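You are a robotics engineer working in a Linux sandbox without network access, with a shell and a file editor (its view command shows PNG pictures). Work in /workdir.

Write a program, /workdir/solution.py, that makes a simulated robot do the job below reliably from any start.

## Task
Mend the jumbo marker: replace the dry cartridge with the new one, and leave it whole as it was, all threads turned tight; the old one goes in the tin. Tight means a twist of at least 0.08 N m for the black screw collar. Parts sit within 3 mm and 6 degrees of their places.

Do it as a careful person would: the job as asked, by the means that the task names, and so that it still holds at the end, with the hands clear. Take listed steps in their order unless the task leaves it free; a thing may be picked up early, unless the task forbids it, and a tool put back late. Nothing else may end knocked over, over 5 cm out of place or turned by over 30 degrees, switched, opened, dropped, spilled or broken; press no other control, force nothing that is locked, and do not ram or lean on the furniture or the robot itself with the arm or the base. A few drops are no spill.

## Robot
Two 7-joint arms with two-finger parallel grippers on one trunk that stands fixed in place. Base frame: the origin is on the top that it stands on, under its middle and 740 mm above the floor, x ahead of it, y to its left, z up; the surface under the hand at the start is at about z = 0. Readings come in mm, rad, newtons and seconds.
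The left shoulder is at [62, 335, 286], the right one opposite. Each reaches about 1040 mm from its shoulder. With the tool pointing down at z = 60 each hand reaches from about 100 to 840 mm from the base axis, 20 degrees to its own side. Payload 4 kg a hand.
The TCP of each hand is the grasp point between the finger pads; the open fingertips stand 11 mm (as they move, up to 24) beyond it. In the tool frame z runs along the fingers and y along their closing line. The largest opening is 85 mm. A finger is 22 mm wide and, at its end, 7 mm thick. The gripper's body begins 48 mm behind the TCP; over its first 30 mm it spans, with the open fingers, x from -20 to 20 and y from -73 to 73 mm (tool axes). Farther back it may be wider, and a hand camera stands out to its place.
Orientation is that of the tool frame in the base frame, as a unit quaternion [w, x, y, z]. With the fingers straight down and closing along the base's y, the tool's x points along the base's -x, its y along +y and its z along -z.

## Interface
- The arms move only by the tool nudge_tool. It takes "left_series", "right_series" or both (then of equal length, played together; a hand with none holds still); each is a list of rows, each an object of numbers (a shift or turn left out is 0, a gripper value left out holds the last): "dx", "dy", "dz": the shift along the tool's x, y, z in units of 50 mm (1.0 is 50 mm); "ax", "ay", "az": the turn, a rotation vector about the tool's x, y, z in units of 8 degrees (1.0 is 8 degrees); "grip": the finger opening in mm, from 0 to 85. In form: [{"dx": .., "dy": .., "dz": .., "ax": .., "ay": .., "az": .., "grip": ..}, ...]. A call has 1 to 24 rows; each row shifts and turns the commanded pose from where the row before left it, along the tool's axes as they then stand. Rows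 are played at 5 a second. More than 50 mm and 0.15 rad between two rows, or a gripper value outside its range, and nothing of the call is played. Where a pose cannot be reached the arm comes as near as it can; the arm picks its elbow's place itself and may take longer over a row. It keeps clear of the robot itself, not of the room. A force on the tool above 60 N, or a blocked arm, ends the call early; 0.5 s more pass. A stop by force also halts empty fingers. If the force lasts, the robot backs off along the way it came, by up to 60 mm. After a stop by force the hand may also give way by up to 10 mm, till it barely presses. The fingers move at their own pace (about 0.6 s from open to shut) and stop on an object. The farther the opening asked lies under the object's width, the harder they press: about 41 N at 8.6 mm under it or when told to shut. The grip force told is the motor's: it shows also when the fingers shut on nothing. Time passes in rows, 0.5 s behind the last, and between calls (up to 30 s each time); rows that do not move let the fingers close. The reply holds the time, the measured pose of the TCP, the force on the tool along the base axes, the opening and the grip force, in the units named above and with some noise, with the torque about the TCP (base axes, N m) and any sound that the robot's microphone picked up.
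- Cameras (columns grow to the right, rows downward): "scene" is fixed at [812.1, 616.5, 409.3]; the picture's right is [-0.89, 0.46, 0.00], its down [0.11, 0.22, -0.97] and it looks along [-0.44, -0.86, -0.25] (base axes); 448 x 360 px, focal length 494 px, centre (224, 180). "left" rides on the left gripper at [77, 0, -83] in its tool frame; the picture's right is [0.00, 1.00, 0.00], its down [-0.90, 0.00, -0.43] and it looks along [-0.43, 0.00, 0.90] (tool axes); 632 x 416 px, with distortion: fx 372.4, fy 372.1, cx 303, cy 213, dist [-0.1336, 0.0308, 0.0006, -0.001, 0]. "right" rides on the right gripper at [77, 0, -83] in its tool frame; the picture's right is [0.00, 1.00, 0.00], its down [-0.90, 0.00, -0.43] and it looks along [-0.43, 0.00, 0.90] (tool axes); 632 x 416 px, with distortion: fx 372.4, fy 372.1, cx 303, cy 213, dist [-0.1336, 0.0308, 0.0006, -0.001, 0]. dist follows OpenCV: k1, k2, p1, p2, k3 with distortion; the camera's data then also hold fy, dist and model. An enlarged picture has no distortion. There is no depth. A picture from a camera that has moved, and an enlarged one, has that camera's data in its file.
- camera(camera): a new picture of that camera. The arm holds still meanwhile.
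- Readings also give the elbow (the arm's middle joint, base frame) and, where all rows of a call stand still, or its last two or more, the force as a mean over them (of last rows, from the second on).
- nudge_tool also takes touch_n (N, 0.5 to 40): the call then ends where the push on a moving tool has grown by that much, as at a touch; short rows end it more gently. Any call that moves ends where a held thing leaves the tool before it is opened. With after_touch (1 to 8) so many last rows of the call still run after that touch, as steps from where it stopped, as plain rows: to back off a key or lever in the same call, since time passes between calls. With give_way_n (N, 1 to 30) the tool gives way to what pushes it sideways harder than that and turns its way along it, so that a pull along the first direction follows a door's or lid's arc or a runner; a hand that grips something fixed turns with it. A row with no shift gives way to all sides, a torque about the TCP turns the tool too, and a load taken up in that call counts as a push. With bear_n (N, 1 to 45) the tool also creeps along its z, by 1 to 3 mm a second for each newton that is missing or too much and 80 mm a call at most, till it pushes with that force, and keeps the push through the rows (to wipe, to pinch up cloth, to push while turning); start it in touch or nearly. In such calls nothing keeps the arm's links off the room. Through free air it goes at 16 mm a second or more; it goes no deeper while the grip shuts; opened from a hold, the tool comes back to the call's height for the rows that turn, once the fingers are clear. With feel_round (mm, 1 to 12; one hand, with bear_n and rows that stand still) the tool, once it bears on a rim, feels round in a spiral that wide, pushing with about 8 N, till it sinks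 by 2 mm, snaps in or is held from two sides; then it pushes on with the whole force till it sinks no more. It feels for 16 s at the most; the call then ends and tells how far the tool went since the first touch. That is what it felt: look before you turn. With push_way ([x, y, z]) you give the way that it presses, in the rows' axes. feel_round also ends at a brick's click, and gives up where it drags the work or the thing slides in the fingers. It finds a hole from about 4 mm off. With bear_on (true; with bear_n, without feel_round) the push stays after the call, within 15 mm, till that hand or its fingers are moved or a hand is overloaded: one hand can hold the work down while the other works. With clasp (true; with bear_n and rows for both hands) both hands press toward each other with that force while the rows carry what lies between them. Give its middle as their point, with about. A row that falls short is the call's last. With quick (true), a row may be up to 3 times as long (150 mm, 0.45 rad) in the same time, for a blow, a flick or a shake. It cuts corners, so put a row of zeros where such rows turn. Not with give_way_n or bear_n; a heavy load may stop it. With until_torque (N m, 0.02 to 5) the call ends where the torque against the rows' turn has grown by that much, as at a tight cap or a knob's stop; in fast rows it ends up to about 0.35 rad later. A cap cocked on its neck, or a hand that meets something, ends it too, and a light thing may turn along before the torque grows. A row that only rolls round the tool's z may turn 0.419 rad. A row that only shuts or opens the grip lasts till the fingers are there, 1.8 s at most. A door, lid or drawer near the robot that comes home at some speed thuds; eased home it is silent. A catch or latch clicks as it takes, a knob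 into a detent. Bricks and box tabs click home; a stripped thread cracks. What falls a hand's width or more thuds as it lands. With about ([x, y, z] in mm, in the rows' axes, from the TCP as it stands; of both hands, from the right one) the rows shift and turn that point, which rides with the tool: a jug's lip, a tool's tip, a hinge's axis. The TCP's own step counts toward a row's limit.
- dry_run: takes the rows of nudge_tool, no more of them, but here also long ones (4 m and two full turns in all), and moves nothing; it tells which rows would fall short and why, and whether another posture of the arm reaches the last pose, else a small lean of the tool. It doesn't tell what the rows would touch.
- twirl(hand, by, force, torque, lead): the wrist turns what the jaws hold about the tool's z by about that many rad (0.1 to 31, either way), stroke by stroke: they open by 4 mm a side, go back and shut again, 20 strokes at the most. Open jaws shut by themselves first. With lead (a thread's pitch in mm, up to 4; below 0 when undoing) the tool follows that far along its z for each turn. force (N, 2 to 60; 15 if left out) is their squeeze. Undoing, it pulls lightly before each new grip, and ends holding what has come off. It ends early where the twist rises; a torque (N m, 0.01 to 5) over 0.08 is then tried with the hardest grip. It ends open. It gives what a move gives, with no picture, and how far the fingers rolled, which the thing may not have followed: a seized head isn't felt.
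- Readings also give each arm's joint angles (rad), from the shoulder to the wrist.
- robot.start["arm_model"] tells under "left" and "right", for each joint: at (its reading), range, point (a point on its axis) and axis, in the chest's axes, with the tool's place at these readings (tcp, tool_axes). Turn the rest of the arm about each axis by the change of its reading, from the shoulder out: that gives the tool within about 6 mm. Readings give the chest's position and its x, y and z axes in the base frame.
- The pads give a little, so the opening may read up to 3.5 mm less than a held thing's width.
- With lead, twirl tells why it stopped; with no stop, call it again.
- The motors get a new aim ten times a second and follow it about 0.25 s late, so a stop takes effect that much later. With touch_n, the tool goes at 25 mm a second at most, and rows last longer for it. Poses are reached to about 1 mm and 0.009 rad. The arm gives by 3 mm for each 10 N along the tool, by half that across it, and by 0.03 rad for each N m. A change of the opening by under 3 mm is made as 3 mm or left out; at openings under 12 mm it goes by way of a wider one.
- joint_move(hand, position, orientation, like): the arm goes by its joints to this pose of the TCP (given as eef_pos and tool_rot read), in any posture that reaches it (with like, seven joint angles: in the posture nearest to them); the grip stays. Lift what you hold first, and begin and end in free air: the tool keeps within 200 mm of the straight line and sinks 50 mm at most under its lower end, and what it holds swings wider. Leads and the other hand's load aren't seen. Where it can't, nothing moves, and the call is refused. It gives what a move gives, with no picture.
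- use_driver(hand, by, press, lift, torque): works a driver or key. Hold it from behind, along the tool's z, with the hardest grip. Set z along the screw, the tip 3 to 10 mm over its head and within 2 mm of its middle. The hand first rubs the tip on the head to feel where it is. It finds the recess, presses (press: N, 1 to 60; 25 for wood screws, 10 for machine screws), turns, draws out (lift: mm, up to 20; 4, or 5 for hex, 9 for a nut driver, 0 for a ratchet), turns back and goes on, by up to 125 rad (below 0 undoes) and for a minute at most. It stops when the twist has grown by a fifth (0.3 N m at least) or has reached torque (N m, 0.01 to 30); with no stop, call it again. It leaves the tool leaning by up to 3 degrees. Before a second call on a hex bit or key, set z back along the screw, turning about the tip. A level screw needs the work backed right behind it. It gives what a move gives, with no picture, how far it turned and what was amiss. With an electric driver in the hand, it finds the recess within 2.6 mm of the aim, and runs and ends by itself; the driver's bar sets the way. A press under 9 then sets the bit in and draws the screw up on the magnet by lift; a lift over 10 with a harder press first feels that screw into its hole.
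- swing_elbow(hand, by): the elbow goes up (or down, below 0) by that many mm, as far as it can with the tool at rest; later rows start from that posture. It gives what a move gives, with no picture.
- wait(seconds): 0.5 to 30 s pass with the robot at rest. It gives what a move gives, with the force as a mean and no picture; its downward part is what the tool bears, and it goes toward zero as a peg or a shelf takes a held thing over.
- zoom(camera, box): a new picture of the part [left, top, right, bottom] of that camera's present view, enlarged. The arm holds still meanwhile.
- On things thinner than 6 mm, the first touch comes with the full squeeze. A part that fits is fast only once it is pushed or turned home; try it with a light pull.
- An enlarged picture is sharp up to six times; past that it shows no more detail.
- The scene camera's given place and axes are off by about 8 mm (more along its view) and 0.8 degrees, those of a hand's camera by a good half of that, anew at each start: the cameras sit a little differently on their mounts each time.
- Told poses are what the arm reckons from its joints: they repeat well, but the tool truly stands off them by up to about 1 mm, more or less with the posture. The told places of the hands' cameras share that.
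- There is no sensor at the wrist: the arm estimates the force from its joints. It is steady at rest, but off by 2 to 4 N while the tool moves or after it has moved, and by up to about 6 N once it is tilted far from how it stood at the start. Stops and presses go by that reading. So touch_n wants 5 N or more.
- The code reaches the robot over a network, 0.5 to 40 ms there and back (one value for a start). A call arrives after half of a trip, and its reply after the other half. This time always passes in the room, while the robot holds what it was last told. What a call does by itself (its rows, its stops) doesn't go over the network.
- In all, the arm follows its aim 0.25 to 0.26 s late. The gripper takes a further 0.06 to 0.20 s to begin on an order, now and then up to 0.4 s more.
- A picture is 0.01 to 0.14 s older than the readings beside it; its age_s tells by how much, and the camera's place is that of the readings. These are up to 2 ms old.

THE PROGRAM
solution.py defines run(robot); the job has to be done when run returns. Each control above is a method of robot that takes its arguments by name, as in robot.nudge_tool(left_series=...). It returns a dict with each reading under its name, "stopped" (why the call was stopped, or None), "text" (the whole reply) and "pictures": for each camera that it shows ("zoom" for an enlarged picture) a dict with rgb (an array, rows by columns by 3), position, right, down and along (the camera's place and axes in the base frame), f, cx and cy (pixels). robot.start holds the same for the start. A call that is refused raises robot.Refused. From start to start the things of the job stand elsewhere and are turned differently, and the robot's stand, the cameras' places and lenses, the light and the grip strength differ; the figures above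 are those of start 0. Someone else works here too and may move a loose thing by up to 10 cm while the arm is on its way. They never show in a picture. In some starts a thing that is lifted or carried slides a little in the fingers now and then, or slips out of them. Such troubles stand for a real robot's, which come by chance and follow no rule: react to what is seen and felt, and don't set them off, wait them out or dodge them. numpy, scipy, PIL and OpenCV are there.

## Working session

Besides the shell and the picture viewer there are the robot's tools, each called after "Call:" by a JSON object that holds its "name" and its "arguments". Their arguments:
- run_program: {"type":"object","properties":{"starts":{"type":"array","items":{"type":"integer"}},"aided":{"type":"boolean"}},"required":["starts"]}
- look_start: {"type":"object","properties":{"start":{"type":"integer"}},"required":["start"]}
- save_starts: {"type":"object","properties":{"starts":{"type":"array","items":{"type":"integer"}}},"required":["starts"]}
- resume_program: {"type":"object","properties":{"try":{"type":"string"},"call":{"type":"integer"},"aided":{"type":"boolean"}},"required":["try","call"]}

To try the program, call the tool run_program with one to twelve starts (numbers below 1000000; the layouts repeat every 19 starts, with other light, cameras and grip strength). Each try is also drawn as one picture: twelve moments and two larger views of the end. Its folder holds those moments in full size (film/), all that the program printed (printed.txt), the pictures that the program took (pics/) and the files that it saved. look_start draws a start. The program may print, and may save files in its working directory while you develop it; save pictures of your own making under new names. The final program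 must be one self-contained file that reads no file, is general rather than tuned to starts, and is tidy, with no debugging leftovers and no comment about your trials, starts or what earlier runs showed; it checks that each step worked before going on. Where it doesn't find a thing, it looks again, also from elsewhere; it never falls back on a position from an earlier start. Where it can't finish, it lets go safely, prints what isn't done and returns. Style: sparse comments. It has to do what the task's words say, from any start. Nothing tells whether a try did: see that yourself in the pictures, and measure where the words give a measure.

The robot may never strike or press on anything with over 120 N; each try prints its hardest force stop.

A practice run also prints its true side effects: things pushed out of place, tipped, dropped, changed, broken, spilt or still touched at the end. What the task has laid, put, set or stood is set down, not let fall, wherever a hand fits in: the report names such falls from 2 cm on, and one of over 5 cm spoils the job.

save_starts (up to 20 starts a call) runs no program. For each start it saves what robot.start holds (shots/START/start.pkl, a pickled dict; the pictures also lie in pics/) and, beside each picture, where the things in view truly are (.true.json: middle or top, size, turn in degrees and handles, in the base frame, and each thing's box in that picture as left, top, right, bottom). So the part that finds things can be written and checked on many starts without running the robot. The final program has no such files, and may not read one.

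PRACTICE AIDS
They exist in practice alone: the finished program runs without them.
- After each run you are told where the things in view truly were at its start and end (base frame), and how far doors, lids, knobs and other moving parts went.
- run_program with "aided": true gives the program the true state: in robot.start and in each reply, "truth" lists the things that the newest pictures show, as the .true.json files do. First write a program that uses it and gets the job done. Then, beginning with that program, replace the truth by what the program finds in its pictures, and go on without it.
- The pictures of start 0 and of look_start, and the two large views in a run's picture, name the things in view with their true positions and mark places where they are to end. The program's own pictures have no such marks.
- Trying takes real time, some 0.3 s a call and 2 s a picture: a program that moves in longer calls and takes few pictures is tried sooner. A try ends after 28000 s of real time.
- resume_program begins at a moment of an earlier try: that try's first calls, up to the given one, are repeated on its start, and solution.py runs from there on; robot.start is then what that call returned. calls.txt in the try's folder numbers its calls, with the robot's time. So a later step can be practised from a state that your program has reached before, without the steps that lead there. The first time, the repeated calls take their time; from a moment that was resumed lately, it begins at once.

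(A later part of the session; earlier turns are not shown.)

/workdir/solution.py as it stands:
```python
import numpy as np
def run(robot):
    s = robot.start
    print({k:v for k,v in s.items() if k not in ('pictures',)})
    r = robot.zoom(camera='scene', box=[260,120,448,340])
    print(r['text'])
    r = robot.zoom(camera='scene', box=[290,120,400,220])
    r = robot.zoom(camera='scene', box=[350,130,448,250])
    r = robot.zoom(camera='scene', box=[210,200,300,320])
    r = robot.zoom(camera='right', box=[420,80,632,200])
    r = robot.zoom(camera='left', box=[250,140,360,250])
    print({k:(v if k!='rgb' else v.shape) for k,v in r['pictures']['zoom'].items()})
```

View /workdir/v/rights.png

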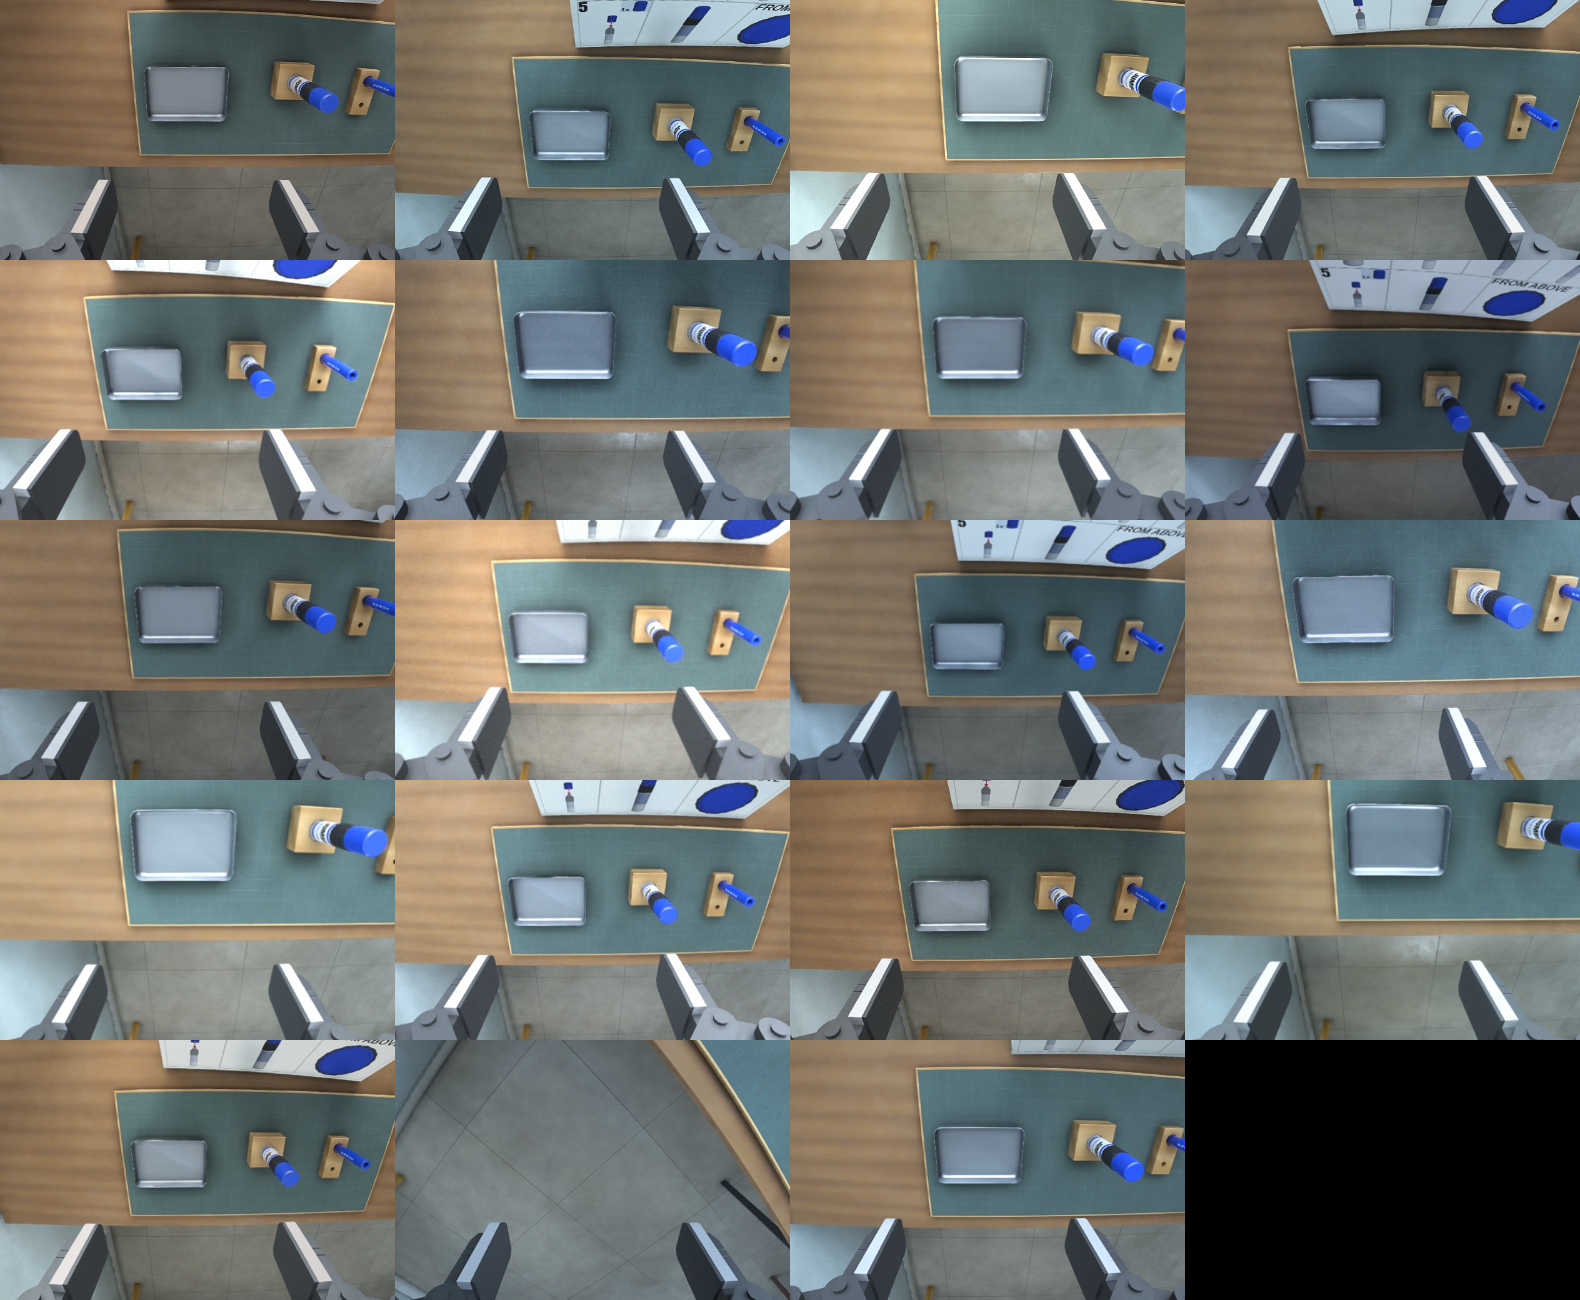

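View /workdir/v/scenes.png

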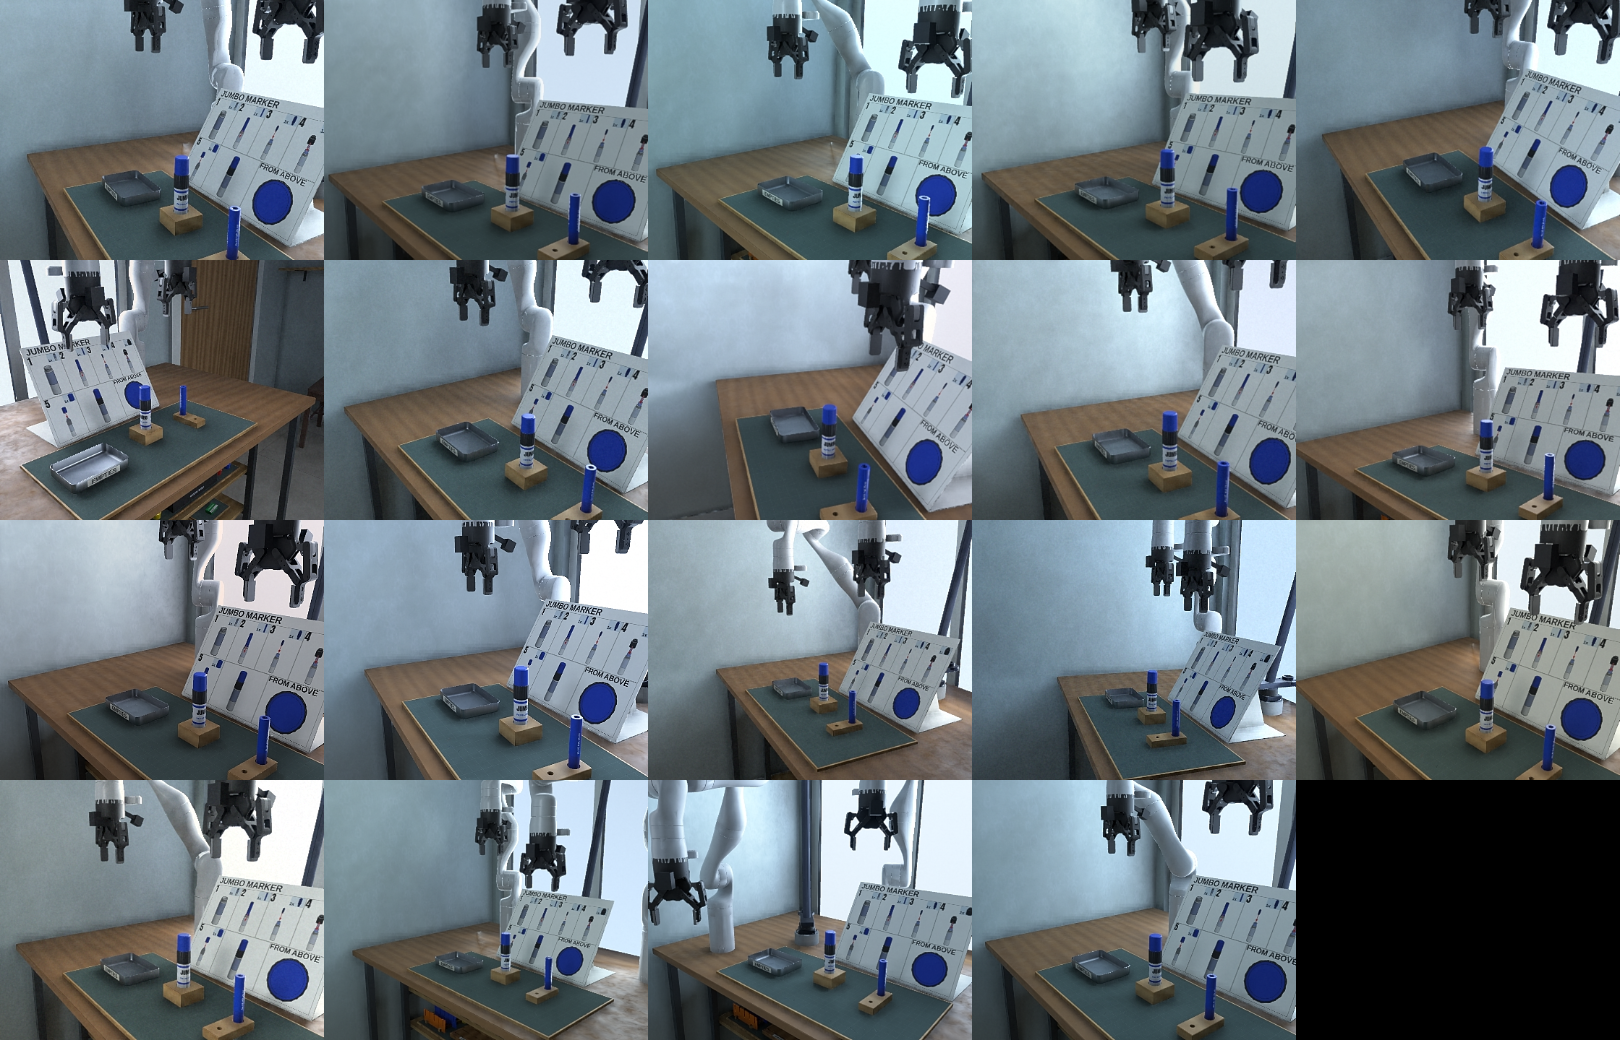

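```bash
cd /workdir; mkdir -p dev; cat > dev/lib0.py <<'EOF'
import numpy as np, cv2
from scipy.spatial.transform import Rotation as Rot
np.set_printoptions(precision=2, suppress=True, linewidth=160)
UP = np.array([0, 0, 1.0])

def frame(az, tilt=0.0):
    """tool leaning: tilt 0 = down; camera sits on the side -u, u=(cos az, sin az); tilt 90 = pointing along u"""
    a, t = np.radians(az), np.radians(tilt)
    u = np.array([np.cos(a), np.sin(a), 0])
    z = u*np.sin(t) - UP*np.cos(t)
    x = -u*np.cos(t) - UP*np.sin(t)
    return np.column_stack([x, np.cross(z, x), z])

def side(az, down):
    """pointing along az, dipping by down degrees, camera on top"""
    return frame(az+180, -(90-down))

class Bot:
    def __init__(s, robot):
        s.r = robot; s.last = robot.start; s.truth = robot.start.get('truth')
    def take(s, rep):
        if 'left_eef_pos' in rep: s.last = rep
        if rep.get('truth'): s.truth = rep['truth']
        return rep
    def pose(s, h):
        q = s.last[h+'_tool_rot']
        return np.array(s.last[h+'_eef_pos'], float), Rot.from_quat([q[1], q[2], q[3], q[0]]).as_matrix()
    def rows(s, p0, R0, p1, R1, step=40, turn=0.13, grip=None):
        rv = Rot.from_matrix(R0.T@R1).as_rotvec()
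        n = int(max(1, np.ceil(np.linalg.norm(p1-p0)/step), np.ceil(np.linalg.norm(rv)/turn)))
        out = []
        for i in range(n):
            R = R0@Rot.from_rotvec(rv*i/n).as_matrix()
            d = R.T@(p1-p0)/n/50; a = np.degrees(rv/n)/8
            row = dict(dx=d[0], dy=d[1], dz=d[2], ax=a[0], ay=a[1], az=a[2])
            if grip is not None: row['grip'] = grip
            out.append({k: float(v) for k, v in row.items()})
        return out
    def play(s, h, rows, **kw):
        for i in range(0, len(rows), 24):
            rep = s.take(s.r.nudge_tool(**{h+'_series': rows[i:i+24]}, **kw))
            if rep['stopped']: break
        return rep
    def go(s, h, p=None, R=None, step=40, grip=None, tag='', **kw):
        p0, R0 = s.pose(h)
        p = p0 if p is None else np.array(p, float); R = R0 if R is None else R
        rep = s.play(h, s.rows(p0, R0, p, R, step, grip=grip), **kw)
        s.show(h, tag or 'go', p, R); return rep
    def rel(s, h, d, step=40, tag='', **kw):
        p0, R0 = s.pose(h)
        rep = s.play(h, s.rows(p0, R0, p0+np.array(d, float), R0, step), **kw)
        s.show(h, tag or 'rel'); return rep
    def grip(s, h, w):
        rep = s.play(h, [{'grip': w}]); s.show(h, f'grip {w}'); return rep
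    def show(s, h, tag, p=None, R=None):
        L = s.last; p1, R1 = s.pose(h)
        e = '' if p is None else f' err {p1-p} {np.degrees(Rot.from_matrix(R1@R.T).as_rotvec())}'
        print(f"[{L['clock']:.1f}] {h[0]} {tag}: p {p1} F {L[h+'_force']} T {L[h+'_ft_torque']} w {L[h+'_width']} g {L[h+'_grasp_force']}{e} stop={L['stopped']}")
        extra = [l for l in L['text'].split('\n') if not l.startswith(('left_', 'right_', 'clock', 'chest'))]
        if extra: print('      >>', ' | '.join(extra))
    def cam(s, c):
        rep = s.take(s.r.camera(camera=c)); return rep['pictures'][c]
    def zoom(s, c, box):
        rep = s.take(s.r.zoom(camera=c, box=[int(v) for v in box])); return rep['pictures']['zoom']
    def zoom_at(s, c, p, half):
        cam = s.r.start['pictures'][c]
        u = project(cam, p); H, W = cam['rgb'].shape[:2]
        return s.zoom(c, [max(0,u[0]-half), max(0,u[1]-half*H/W), min(W,u[0]+half), min(H,u[1]+half*H/W)])
    def tr(s):
        for t in s.truth:
            if 'centre' in t and t['name'] not in ('refill work board','jumbo marker leaflet'): print('      T', t['name'], t['centre'], t['size'], t['yaw'], t['tilt'], t['foot_top_z'])

def project(cam, P):
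    d = np.asarray(P, float) - cam['position']
    x, y = d@cam['right']/(d@cam['along']), d@cam['down']/(d@cam['along'])
    if 'dist' in cam:
        k1, k2, p1, p2, k3 = cam['dist']; r2 = x*x+y*y; k = 1+k1*r2+k2*r2*r2+k3*r2**3
        x, y = x*k+2*p1*x*y+p2*(r2+2*x*x), y*k+p1*(r2+2*y*y)+2*p2*x*y
    return np.stack([cam['cx']+cam['f']*x, cam['cy']+cam.get('fy', cam['f'])*y], -1)
EOF
cat > dev/e1.py <<'EOF'
def run(robot):
    b = Bot(robot)
    M = np.array([430., 0, 0])
    b.go('right', [430, -330, 300], frame(0), tag='park')
    b.go('left', M+[0,0,300], frame(0))
    b.cam('left')
    b.go('left', M+[0,0,200], frame(0), grip=50)
    b.cam('left')
    b.go('left', M+[0,0,158], frame(0), step=15)
    b.cam('left')
    b.grip('left', 20)
    b.zoom_at('scene', M+[0,0,120], 70)
    for i in range(4):
        b.rel('left', [0,0,3])
    b.zoom_at('scene', M+[0,0,120], 70); b.tr()
    b.rel('left', [0,0,-12], step=3)
    b.grip('left', 50)
    b.go('left', M+[0,0,300], frame(0))
    b.go('left', [400,100,330], frame(180, 20))
    b.cam('left')
    b.go('left', [400,-100,330], frame(180, 20))
    b.cam('left')
EOF
cat dev/lib0.py dev/e1.py > solution.py
```

```text
(no output)
```

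Call:
{"name": "run_program", "arguments": {"starts": [0], "aided": true}}

```text
start 0: the program ran to its end; ended at 21 s after 22 calls; force stops 0; side effects: none; picture: runs/003_start0/film.png
truly, at the start (base frame, mm): cartridge middle [424.0, 170.0, 69.0], turned 90.0 degrees; black screw collar middle [430.0, 0.0, 122.0], turned 90.0 degrees; jumbo marker cap middle [430.0, 0.0, 150.0], turned 90.0 degrees; tin top [460.0, -210.0, 13.0], turned 90.0 degrees; tin middle [460.0, -210.0, 23.0], turned 90.0 degrees; jumbo marker barrel middle [430.0, 0.0, 63.0], turned 90.0 degrees; jumbo marker leaflet middle [184.0, -44.0, 133.0], turned 92.0 degrees; refill work board middle [460.0, 0.0, 22.0], turned 90.0 degrees
truly, at the end (base frame, mm): cartridge middle [424.0, 170.0, 69.0], turned 90.0 degrees; black screw collar middle [430.0, 0.0, 122.0], turned 90.0 degrees; jumbo marker cap middle [430.0, 0.0, 150.0], turned 90.0 degrees; tin top [460.0, -210.0, 13.0], turned 90.0 degrees; jumbo marker barrel middle [430.0, 0.0, 63.0], turned 90.0 degrees; tin middle [460.0, -210.0, 23.0], turned 90.0 degrees; refill work board middle [460.0, 0.0, 22.0], turned 90.0 degrees; jumbo marker leaflet middle [184.0, -44.0, 133.0], turned 92.0 degrees
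30.9 g 37.7 stop=None
      >> left joints allow a turn about the tool's z of: [1.571, -6.283]
[8.8] l rel: p [430.1  -0.1 160.7] F [-0.4, 0.3, -0.7] T [0.09, -0.05, 0.05] w 30.9 g 37.5 stop=None
      >> left joints allow a turn about the tool's z of: [1.571, -6.283]
[9.5] l rel: p [430.3  -0.2 163.9] F [-0.3, -0.1, -0.9] T [0.16, -0.09, 0.04] w 30.9 g 37.7 stop=None
      >> left joints allow a turn about the tool's z of: [1.571, -6.283]
[10.2] l rel: p [430.2  -0.1 166.8] F [-0.2, 0.0, -0.7] T [0.09, 0.0, 0.0] w 30.9 g 37.5 stop=None
      >> left joints allow a turn about the tool's z of: [1.571, -6.283]
[11.0] l rel: p [430.5  -0.3 169.9] F [0.3, -0.5, -0.9] T [0.08, 0.07, 0.03] w 30.9 g 37.9 stop=None
      >> left joints allow a turn about the tool's z of: [1.571, -6.283]
      T cartridge [424.0, 170.0, 69.0] [20.0, 20.0, 112.0] 90.0 0 [13.0, 125.0]
      T black screw collar [430.0, 0.0, 133.0] [33.0, 33.0, 41.0] 90.0 0 [113.0, 154.0]
      T jumbo marker cap [430.0, 0.0, 162.0] [31.0, 31.0, 36.0] 90.0 0 [144.0, 180.0]
      T jumbo marker barrel [430.0, 0.0, 75.0] [30.0, 30.0, 100.0] 90.0 0 [25.0, 125.0]
      T tin [460.0, -210.0, 23.0] [160.0, 110.0, 28.0] 90.0 0 [9.0, 37.0]
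[12.3] l rel: p [430.5  -0.7 158. ] F [0.3, 0.3, -0.3] T [0.04, 0.08, 0.0] w 30.9 g 38.2 stop=None
      >> left joints allow a turn about the tool's z of: [1.571, -6.283]
[13.4] l grip 50: p [430.5  -0.8 158. ] F [0.3, 0.3, 0.3] T [0.05, 0.08, 0.01] w 50.4 g 0.1 stop=None
      >> left joints allow a turn about the tool's z of: [1.571, -6.283]
[14.9] l go: p [429.4   1.  300.4] F [-0.1, 0.7, -0.7] T [-0.06, 0.06, 0.03] w 50.4 g 0.2 err [-0.6  1.   0.4] [-0.11  0.    0.  ] stop=None
      >> left joints allow a turn about the tool's z of: [1.396, -6.283]
[19.9] l go: p [413.1  50.1 314.8] F [-1.2, 0.2, -0.5] T [0.07, -0.26, -0.03] w 50.4 g 0.1 err [ 13.1 -49.9 -15.2] [15.64 -0.05 87.99] stop=None
      >> left hand out of reach, approached as far as the arm can: row 1 (row 1: joint 6, 7 at its end (1 is at the shoulder); short by 4.0 mm and 0.122 rad) | left joints allow a turn about the tool's z of: [0.0, -6.283]
[20.6] l go: p [411.6  49.7 314.8] F [-0.7, 0.0, -0.1] T [0.1, -0.13, -0.1] w 50.4 g 0.1 err [ 11.6 149.7 -15.2] [15.64 -0.05 87.99] stop=None
      >> left hand out of reach, approached as far as the arm can: row 1 (row 1: joint 6, 7 at its end (1 is at the shoulder); short by 12.0 mm and 0.122 rad) | left joints allow a turn about the tool's z of: [0.0, -6.283]
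```

```bash
cd /workdir; cat runs/002*/printed.txt; ls runs/002*/pics; cat runs/002*/calls.txt | cut -c1-200 | head -8
cat > dev/mont.py <<'EOF'
import sys,cv2,numpy as np,glob
out,cols=sys.argv[1],int(sys.argv[2]); fs=[]
for a in sys.argv[3:]: fs+=sorted(glob.glob(a))
W=min(632,1896//cols);H=int(W*416/632)
t=[]
for f in fs:
    im=cv2.imread(f); s=min(W/im.shape[1],H/im.shape[0]); im=cv2.resize(im,None,fx=s,fy=s,interpolation=cv2.INTER_AREA)
    c=np.zeros((H,W,3),np.uint8); c[:im.shape[0],:im.shape[1]]=im[:H,:W]
    cv2.putText(c,f.split('/')[-1][:-4],(4,14),0,0.5,(0,255,255),1); t.append(c)
while len(t)%cols: t.append(np.zeros((H,W,3),np.uint8))
cv2.imwrite(out,np.vstack([np.hstack(t[i:i+cols]) for i in range(0,len(t),cols)]))
EOF
python3 dev/mont.py v/m.png 3 $(ls runs/002*/pics/*.png | grep -v /000_)
```

```text
cat: 'runs/002*/printed.txt': No such file or directory
ls: cannot access 'runs/002*/pics': No such file or directory
cat: 'runs/002*/calls.txt': No such file or directory
ls: cannot access 'runs/002*/pics/*.png': No such file or directory
Traceback (most recent call last):
  File "/workdir/dev/mont.py", line 11, in <module>
    cv2.imwrite(out,np.vstack([np.hstack(t[i:i+cols]) for i in range(0,len(t),cols)]))
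                    ~~~~~~~~~^^^^^^^^^^^^^^^^^^^^^^^^^^^^^^^^^^^^^^^^^^^^^^^^^^^^^^^^
ValueError: need at least one array to concatenate
```

View /workdir/v/m.png

```text
The path /workdir/v/m.png does not exist. Please provide a valid path.
```

```bash
cd /workdir; ls runs; R=$(ls -d runs/* | tail -1); head -20 $R/printed.txt; cat $R/calls.txt | cut -c1-200 | head -8
cat > dev/last.sh <<'EOF'
#!/bin/bash
# usage: last.sh cols [run]
cd /workdir; R=${2:-$(ls -d runs/* | tail -1)}
python3 dev/mont.py v/m.png ${1:-3} $(ls $R/pics/*.png | grep -v /000_)
EOF
chmod +x dev/last.sh; dev/last.sh 3
sed -i "s/if not l.startswith(('left_', 'right_', 'clock', 'chest'))/if not l.startswith(('left_', 'right_', 'clock', 'chest', 'left joints allow', 'right joints allow'))/" dev/lib0.py
```

```text
001_start0
003_start0
[1.5] r park: p [ 429.8 -330.6  299.4] F [-0.3, -0.2, -0.6] T [-0.08, -0.06, 0.02] w 85.3 g 0.1 err [-0.2 -0.6 -0.6] [0.11 0.   0.  ] stop=None
      >> right joints allow a turn about the tool's z of: [6.283, 0.0]
[3.9] l go: p [430.2   0.9 300. ] F [-0.7, 0.1, -1.0] T [-0.04, -0.18, -0.08] w 85.3 g 0.0 err [0.2 0.9 0. ] [0. 0. 0.] stop=None
      >> left joints allow a turn about the tool's z of: [1.396, -6.283]
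[5.8] l go: p [429.5  -0.6 200.3] F [0.9, -1.8, 0.2] T [0.25, 0.15, 0.01] w 50.4 g 0.0 err [-0.5 -0.6  0.3] [0. 0. 0.] stop=None
      >> left joints allow a turn about the tool's z of: [1.571, -6.283]
[7.0] l go: p [430.4  -0.2 157.9] F [-0.4, -0.1, 0.4] T [0.07, -0.13, 0.08] w 50.4 g 0.0 err [ 0.4 -0.2 -0.1] [0. 0. 0.] stop=None
      >> left joints allow a turn about the tool's z of: [1.571, -6.283]
[8.1] l grip 20: p [430.4  -0.3 158.2] F [-0.7, 0.1, 0.6] T [0.04, -0.16, 0.08] w 30.9 g 37.7 stop=None
      >> left joints allow a turn about the tool's z of: [1.571, -6.283]
[8.8] l rel: p [430.1  -0.1 160.7] F [-0.4, 0.3, -0.7] T [0.09, -0.05, 0.05] w 30.9 g 37.5 stop=None
      >> left joints allow a turn about the tool's z of: [1.571, -6.283]
[9.5] l rel: p [430.3  -0.2 163.9] F [-0.3, -0.1, -0.9] T [0.16, -0.09, 0.04] w 30.9 g 37.7 stop=None
      >> left joints allow a turn about the tool's z of: [1.571, -6.283]
[10.2] l rel: p [430.2  -0.1 166.8] F [-0.2, 0.0, -0.7] T [0.09, 0.0, 0.0] w 30.9 g 37.5 stop=None
      >> left joints allow a turn about the tool's z of: [1.571, -6.283]
[11.0] l rel: p [430.5  -0.3 169.9] F [0.3, -0.5, -0.9] T [0.08, 0.07, 0.03] w 30.9 g 37.9 stop=None
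      >> left joints allow a turn about the tool's z of: [1.571, -6.283]
      T cartridge [424.0, 170.0, 69.0] [20.0, 20.0, 112.0] 90.0 0 [13.0, 125.0]
      T black screw collar [430.0, 0.0, 133.0] [33.0, 33.0, 41.0] 90.0 0 [113.0, 154.0]
1 1.5 s nudge_tool
2 3.9 s nudge_tool
3 4.0 s camera
4 5.8 s nudge_tool
5 5.8 s camera
6 7.0 s nudge_tool
7 7.0 s camera
8 8.1 s nudge_tool
```

View /workdir/v/m.png

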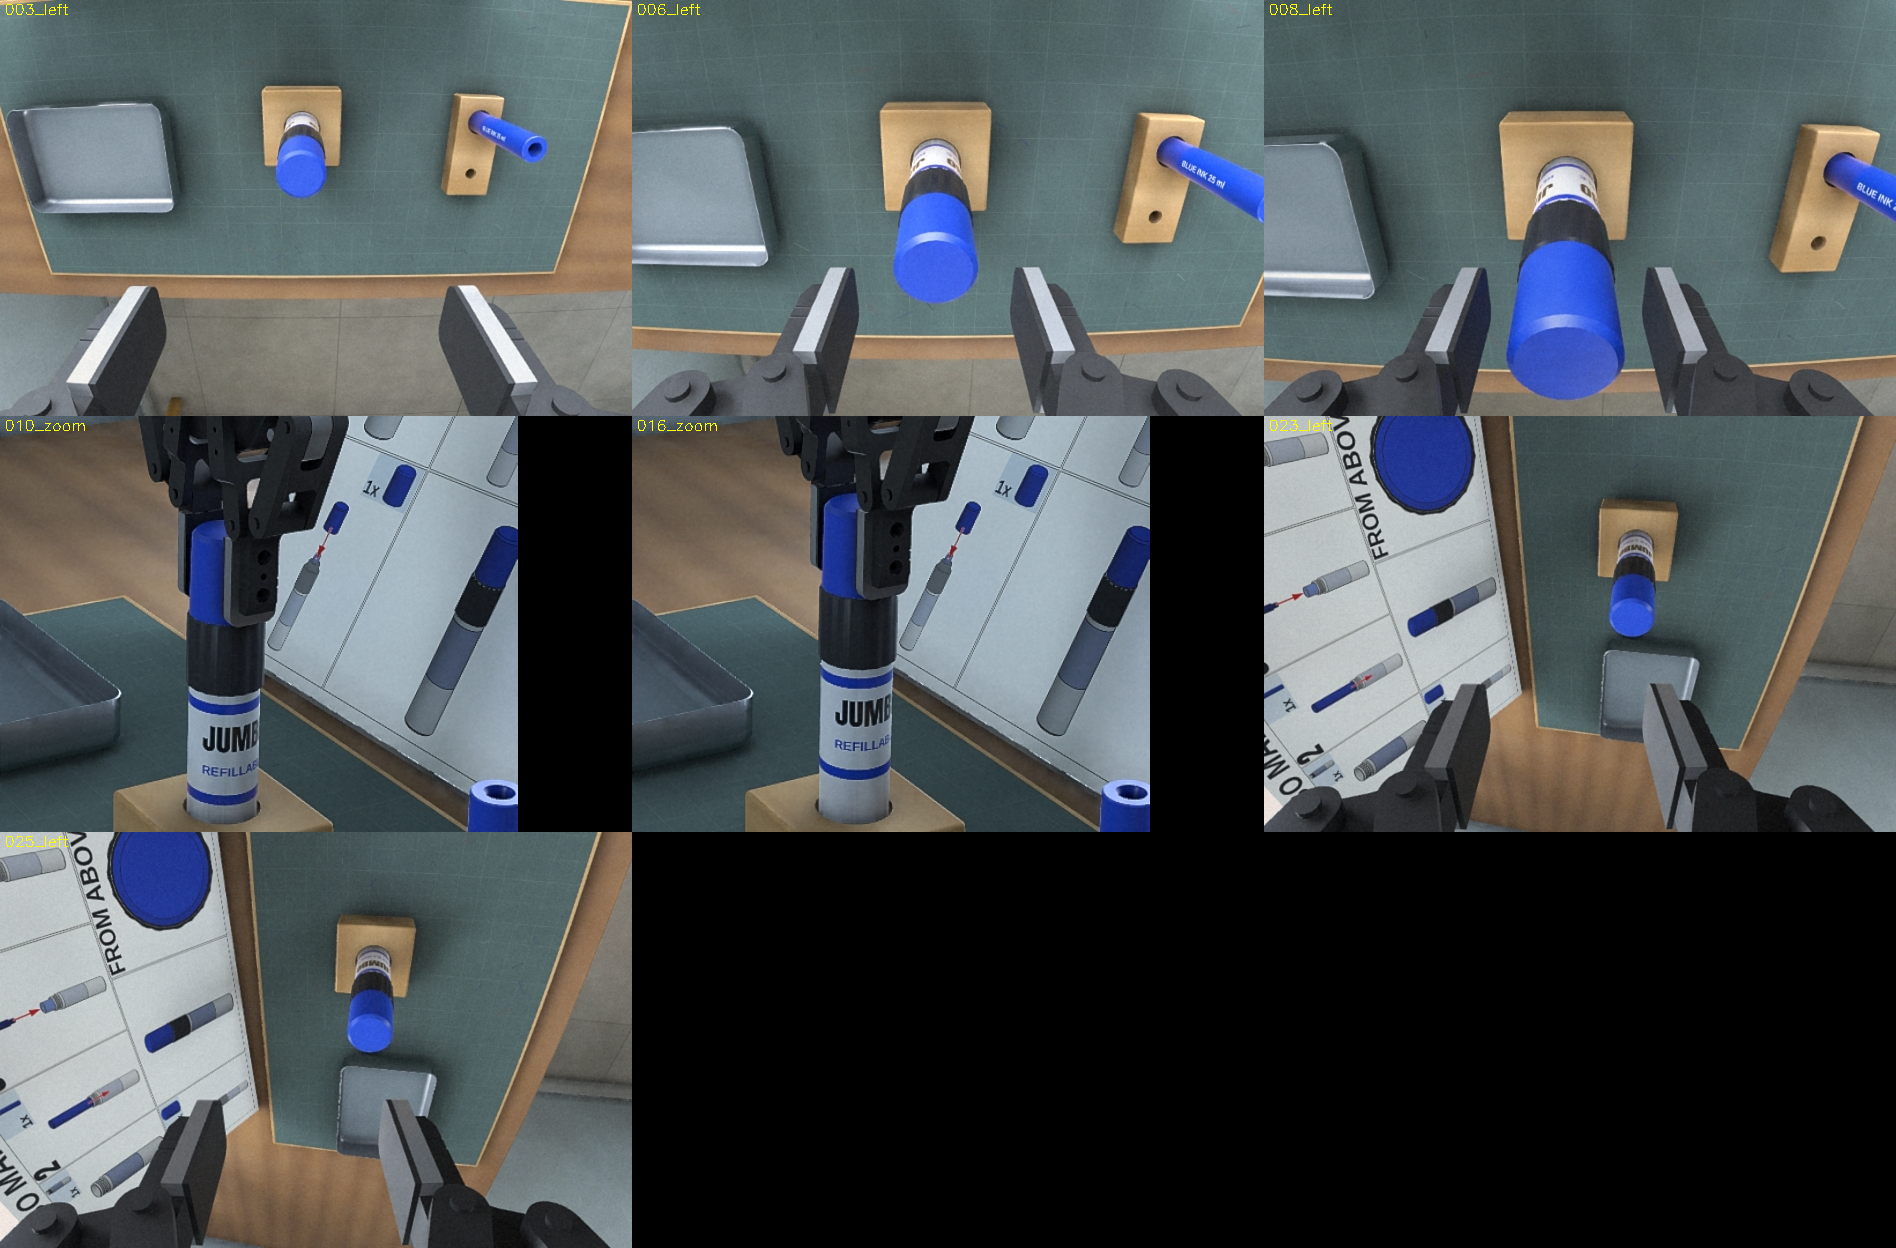

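```bash
cd /workdir; cat > dev/e2.py <<'EOF'
def run(robot):
    b = Bot(robot)
    M = np.array([430., 0, 0])
    Rh = side(90, 8); u = Rh[:,2]
    b.go('right', [430, -200, 300], frame(-90))
    b.go('right', [430, -120, 200], Rh)
    print(b.last['right_joint angles'], b.last['right_elbow'])
    b.go('right', M+[0,0,70]-u*90, Rh, grip=60)
    b.cam('right'); b.cam('scene')
    b.go('right', M+[0,0,70]-u*8, Rh, step=20)
    b.go('right', M+[0,0,70]-u*8, Rh, step=20)
    print(b.last['right_joint angles'], b.last['right_elbow'])
    b.cam('right')
    b.grip('right', 0)
    b.cam('right')
    b.zoom_at('scene', M+[0,-40,120], 110); b.tr()
    b.go('left', M+[0,0,300], frame(0))
    b.cam('left')
    b.go('left', M+[0,0,300], frame(-70), grip=45)
    print(b.last['left_joint angles'], b.last['left_elbow'])
    b.go('left', M+[0,0,200], frame(-70), grip=45)
    b.cam('left')
    b.go('left', M+[0,0,160], frame(-70), step=15)
    b.zoom_at('scene', M+[0,-40,160], 110); b.tr()
    b.grip('left', 0)
    for i in range(10):
        b.rel('left', [0,0,2])
    b.cam('right');b.zoom_at('scene', M+[0,0,120], 70); b.tr()
    b.rel('left', [0,0,50])
    b.cam('right');b.zoom_at('scene', M+[0,0,140], 40); b.cam('left'); b.tr()
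EOF
cat dev/lib0.py dev/e2.py > solution.py
```

```text
(no output)
```

Call:
{"name": "run_program", "arguments": {"starts": [0], "aided": true}}

```text
start 0: the program ran to its end; ended at 27 s after 35 calls; force stops 0; side effects: jumbo barrel is still touched; jumbo cap is still touched; picture: runs/004_start0/film.png
truly, at the start (base frame, mm): cartridge middle [424.0, 170.0, 69.0], turned 90.0 degrees; black screw collar middle [430.0, 0.0, 122.0], turned 90.0 degrees; jumbo marker cap middle [430.0, 0.0, 150.0], turned 90.0 degrees; tin top [460.0, -210.0, 13.0], turned 90.0 degrees; tin middle [460.0, -210.0, 23.0], turned 90.0 degrees; jumbo marker barrel middle [430.0, 0.0, 63.0], turned 90.0 degrees; jumbo marker leaflet middle [184.0, -44.0, 133.0], turned 92.0 degrees; refill work board middle [460.0, 0.0, 22.0], turned 90.0 degrees
truly, at the end (base frame, mm): cartridge middle [424.0, 170.0, 69.0], turned 90.0 degrees; felt nib middle [430.0, 0.0, 138.0], turned 90.0 degrees; black screw collar middle [430.0, 0.0, 122.0], turned 90.0 degrees; jumbo marker cap middle [431.0, 0.0, 220.0], turned 90.0 degrees; tin top [457.0, -174.0, 13.0], turned 87.0 degrees; jumbo marker barrel middle [430.0, 0.0, 63.0], turned 90.0 degrees; refill work board middle [460.0, 0.0, 22.0], turned 90.0 degrees; tin middle [457.0, -174.0, 23.0], turned 87.0 degrees; jumbo marker leaflet middle [184.0, -44.0, 133.0], turned 92.0 degrees
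101.0, 142.0]
      T jumbo marker cap [430.0, 0.0, 150.0] [31.0, 31.0, 36.0] 90.0 0 [132.0, 168.0]
      T jumbo marker barrel [430.0, 0.0, 63.0] [30.0, 30.0, 100.0] 90.0 0 [13.0, 113.0]
      T tin [457.0, -174.0, 23.0] [160.0, 110.0, 28.0] 87.0 0 [9.0, 37.0]
[18.7] l grip 0: p [430.3  -0.6 160.1] F [0.4, -0.1, 0.0] T [0.09, 0.03, 0.08] w 30.4 g 40.3 stop=None
[19.4] l rel: p [430.2  -0.2 161. ] F [0.3, -0.4, -3.3] T [0.11, -0.01, 0.07] w 30.4 g 40.9 stop=None
[20.2] l rel: p [430.   -0.1 162.2] F [0.0, -0.7, -5.7] T [0.14, -0.02, 0.07] w 30.4 g 41.1 stop=None
[20.9] l rel: p [430.5  -0.5 163.3] F [-1.1, -0.9, -7.6] T [0.26, 0.04, 0.02] w 30.4 g 41.1 stop=None
[21.6] l rel: p [430.4  -0.2 164.8] F [-0.4, -0.9, -10.4] T [0.21, -0.01, 0.04] w 30.4 g 40.1 stop=None
[22.3] l rel: p [430.    0.  165.8] F [-0.6, -1.6, -13.2] T [0.25, 0.0, 0.02] w 30.4 g 40.3 stop=None
[23.2] l rel: p [430.7  -0.8 172.9] F [-0.3, -0.5, -0.1] T [0.07, -0.11, 0.08] w 30.4 g 40.3 stop=None
      >> heard: pop
[23.9] l rel: p [430.7  -0.5 174.1] F [-0.1, -0.7, -0.2] T [0.13, -0.09, 0.05] w 30.4 g 40.6 stop=None
[24.6] l rel: p [430.9  -0.5 176.2] F [-0.3, -0.5, -0.6] T [0.1, -0.13, 0.0] w 30.4 g 40.6 stop=None
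[25.3] l rel: p [430.8  -0.7 178.2] F [-0.4, -0.4, -0.4] T [0.13, -0.15, 0.05] w 30.4 g 40.1 stop=None
[26.0] l rel: p [430.7  -0.6 180.4] F [-0.3, 0.0, -0.3] T [0.05, -0.1, 0.03] w 30.4 g 40.3 stop=None
      T cartridge [424.0, 170.0, 69.0] [20.0, 20.0, 112.0] 90.0 0 [13.0, 125.0]
      T felt nib [430.0, 0.0, 138.0] [12.0, 12.0, 36.0] 90.0 0 [120.0, 156.0]
      T black screw collar [430.0, 0.0, 122.0] [33.0, 33.0, 41.0] 90.0 0 [101.0, 142.0]
      T jumbo marker cap [431.0, 0.0, 170.0] [31.0, 31.0, 36.0] 90.0 0 [152.0, 188.0]
      T jumbo marker barrel [430.0, 0.0, 63.0] [30.0, 30.0, 100.0] 90.0 0 [13.0, 113.0]
      T tin [457.0, -174.0, 23.0] [160.0, 110.0, 28.0] 87.0 0 [9.0, 37.0]
[27.0] l rel: p [430.5  -0.3 230.6] F [-0.3, -1.7, -0.5] T [0.32, -0.06, -0.09] w 30.4 g 41.0 stop=None
      T cartridge [424.0, 170.0, 69.0] [20.0, 20.0, 112.0] 90.0 0 [13.0, 125.0]
      T felt nib [430.0, 0.0, 138.0] [12.0, 12.0, 36.0] 90.0 0 [120.0, 156.0]
      T black screw collar [430.0, 0.0, 122.0] [33.0, 33.0, 41.0] 90.0 0 [101.0, 142.0]
      T jumbo marker cap [431.0, 0.0, 220.0] [31.0, 31.0, 36.0] 90.0 0 [202.0, 238.0]
      T jumbo marker barrel [430.0, 0.0, 63.0] [30.0, 30.0, 100.0] 90.0 0 [13.0, 113.0]
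      T tin [457.0, -174.0, 23.0] [160.0, 110.0, 28.0] 87.0 0 [9.0, 37.0]
```

```bash
cd /workdir; R=$(ls -d runs/* | tail -1); cat $R/printed.txt; tail -3 $R/calls.txt; dev/last.sh 3
```

```text
[3.1] r go: p [ 429.2 -200.4  300.3] F [0.8, -0.3, 0.1] T [0.01, 0.03, 0.02] w 85.3 g 0.0 err [-0.8 -0.4  0.3] [0.24 0.24 0.16] stop=None
[5.8] r go: p [ 431.2 -120.2  199.5] F [2.4, -3.4, -4.3] T [0.94, -0.07, 0.17] w 85.3 g 0.0 err [ 1.2 -0.2 -0.5] [ 0.03 -0.42 -0.26] stop=None
[-0.745, 1.061, -0.71, 2.061, -1.023, 0.937, 2.735] [324.0, -582.9, 494.1]
[7.2] r go: p [429.1 -88.9  82.3] F [2.1, -4.3, -4.3] T [0.91, -0.08, 0.15] w 60.1 g 0.0 err [-0.9   0.22 -0.23] [-0.09  0.18  0.16] stop=None
[8.7] r go: p [430.1  -8.7  70.9] F [1.2, -4.5, -3.6] T [0.67, -0.19, -0.07] w 60.1 g 0.1 err [ 0.1  -0.78 -0.21] [-0.31  0.18  0.16] stop=None
[9.4] r go: p [430.4  -7.8  71.1] F [2.6, -4.7, -3.7] T [0.72, -0.08, 0.17] w 60.1 g 0.0 err [ 0.4   0.12 -0.01] [ 0.14 -0.08 -0.28] stop=None
[-0.677, 1.695, -1.033, 1.976, -0.733, 0.33, 2.702] [381.1, -597.9, 238.9]
[10.6] r grip 0: p [430.5  -7.9  71.1] F [2.7, -4.6, -3.6] T [0.71, -0.09, 0.15] w 29.6 g 40.4 stop=None
      T cartridge [424.0, 170.0, 69.0] [20.0, 20.0, 112.0] 90.0 0 [13.0, 125.0]
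      T black screw collar [430.0, 0.0, 122.0] [33.0, 33.0, 41.0] 90.0 0 [101.0, 142.0]
      T jumbo marker cap [430.0, 0.0, 150.0] [31.0, 31.0, 36.0] 90.0 0 [132.0, 168.0]
      T jumbo marker barrel [431.0, 0.0, 63.0] [30.0, 30.0, 100.0] 90.0 0 [13.0, 113.0]
      T tin [457.0, -174.0, 23.0] [160.0, 110.0, 28.0] 87.0 0 [9.0, 37.0]
[12.3] l go: p [430.1  -1.1 299.8] F [-0.6, -0.9, -0.3] T [0.21, -0.03, -0.05] w 85.3 g 0.1 err [ 0.1 -1.1 -0.2] [ 0.23  0.11 -0.11] stop=None
[15.1] l go: p [430.8   2.  300.9] F [-0.4, 0.7, -0.5] T [-0.04, 0.05, 0.01] w 45.1 g 0.1 err [0.8 2.  0.9] [-0.2  -0.28 -0.05] stop=None
[0.113, 0.78, -1.33, 1.267, 0.757, 1.618, 3.063] [350.9, 307.1, 589.1]
[16.2] l go: p [428.1  -0.3 199.2] F [-0.2, -0.8, 0.3] T [0.16, 0.06, -0.03] w 45.1 g 0.1 err [-1.9 -0.3 -0.8] [ 0.13  0.19 -0.05] stop=None
[17.3] l go: p [430.3  -0.6 159.8] F [0.3, -0.2, -0.2] T [0.09, 0.05, 0.09] w 45.1 g 0.1 err [ 0.3 -0.6 -0.2] [-0.07 -0.09 -0.05] stop=None
      T cartridge [424.0, 170.0, 69.0] [20.0, 20.0, 112.0] 90.0 0 [13.0, 125.0]
      T black screw collar [430.0, 0.0, 122.0] [33.0, 33.0, 41.0] 90.0 0 [101.0, 142.0]
      T jumbo marker cap [430.0, 0.0, 150.0] [31.0, 31.0, 36.0] 90.0 0 [132.0, 168.0]
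      T jumbo marker barrel [430.0, 0.0, 63.0] [30.0, 30.0, 100.0] 90.0 0 [13.0, 113.0]
      T tin [457.0, -174.0, 23.0] [160.0, 110.0, 28.0] 87.0 0 [9.0, 37.0]
[18.7] l grip 0: p [430.3  -0.6 160.1] F [0.4, -0.1, 0.0] T [0.09, 0.03, 0.08] w 30.4 g 40.3 stop=None
[19.4] l rel: p [430.2  -0.2 161. ] F [0.3, -0.4, -3.3] T [0.11, -0.01, 0.07] w 30.4 g 40.9 stop=None
[20.2] l rel: p [430.   -0.1 162.2] F [0.0, -0.7, -5.7] T [0.14, -0.02, 0.07] w 30.4 g 41.1 stop=None
[20.9] l rel: p [430.5  -0.5 163.3] F [-1.1, -0.9, -7.6] T [0.26, 0.04, 0.02] w 30.4 g 41.1 stop=None
[21.6] l rel: p [430.4  -0.2 164.8] F [-0.4, -0.9, -10.4] T [0.21, -0.01, 0.04] w 30.4 g 40.1 stop=None
[22.3] l rel: p [430.    0.  165.8] F [-0.6, -1.6, -13.2] T [0.25, 0.0, 0.02] w 30.4 g 40.3 stop=None
[23.2] l rel: p [430.7  -0.8 172.9] F [-0.3, -0.5, -0.1] T [0.07, -0.11, 0.08] w 30.4 g 40.3 stop=None
      >> heard: pop
[23.9] l rel: p [430.7  -0.5 174.1] F [-0.1, -0.7, -0.2] T [0.13, -0.09, 0.05] w 30.4 g 40.6 stop=None
[24.6] l rel: p [430.9  -0.5 176.2] F [-0.3, -0.5, -0.6] T [0.1, -0.13, 0.0] w 30.4 g 40.6 stop=None
[25.3] l rel: p [430.8  -0.7 178.2] F [-0.4, -0.4, -0.4] T [0.13, -0.15, 0.05] w 30.4 g 40.1 stop=None
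[26.0] l rel: p [430.7  -0.6 180.4] F [-0.3, 0.0, -0.3] T [0.05, -0.1, 0.03] w 30.4 g 40.3 stop=None
      T cartridge [424.0, 170.0, 69.0] [20.0, 20.0, 112.0] 90.0 0 [13.0, 125.0]
      T felt nib [430.0, 0.0, 138.0] [12.0, 12.0, 36.0] 90.0 0 [120.0, 156.0]
      T black screw collar [430.0, 0.0, 122.0] [33.0, 33.0, 41.0] 90.0 0 [101.0, 142.0]
      T jumbo marker cap [431.0, 0.0, 170.0] [31.0, 31.0, 36.0] 90.0 0 [152.0, 188.0]
      T jumbo marker barrel [430.0, 0.0, 63.0] [30.0, 30.0, 100.0] 90.0 0 [13.0, 113.0]
      T tin [457.0, -174.0, 23.0] [160.0, 110.0, 28.0] 87.0 0 [9.0, 37.0]
[27.0] l rel: p [430.5  -0.3 230.6] F [-0.3, -1.7, -0.5] T [0.32, -0.06, -0.09] w 30.4 g 41.0 stop=None
      T cartridge [424.0, 170.0, 69.0] [20.0, 20.0, 112.0] 90.0 0 [13.0, 125.0]
      T felt nib [430.0, 0.0, 138.0] [12.0, 12.0, 36.0] 90.0 0 [120.0, 156.0]
      T black screw collar [430.0, 0.0, 122.0] [33.0, 33.0, 41.0] 90.0 0 [101.0, 142.0]
      T jumbo marker cap [431.0, 0.0, 220.0] [31.0, 31.0, 36.0] 90.0 0 [202.0, 238.0]
      T jumbo marker barrel [430.0, 0.0, 63.0] [30.0, 30.0, 100.0] 90.0 0 [13.0, 113.0]
      T tin [457.0, -174.0, 23.0] [160.0, 110.0, 28.0] 87.0 0 [9.0, 37.0]
33 27.0 s camera
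34 27.0 s zoom
35 27.0 s camera
```

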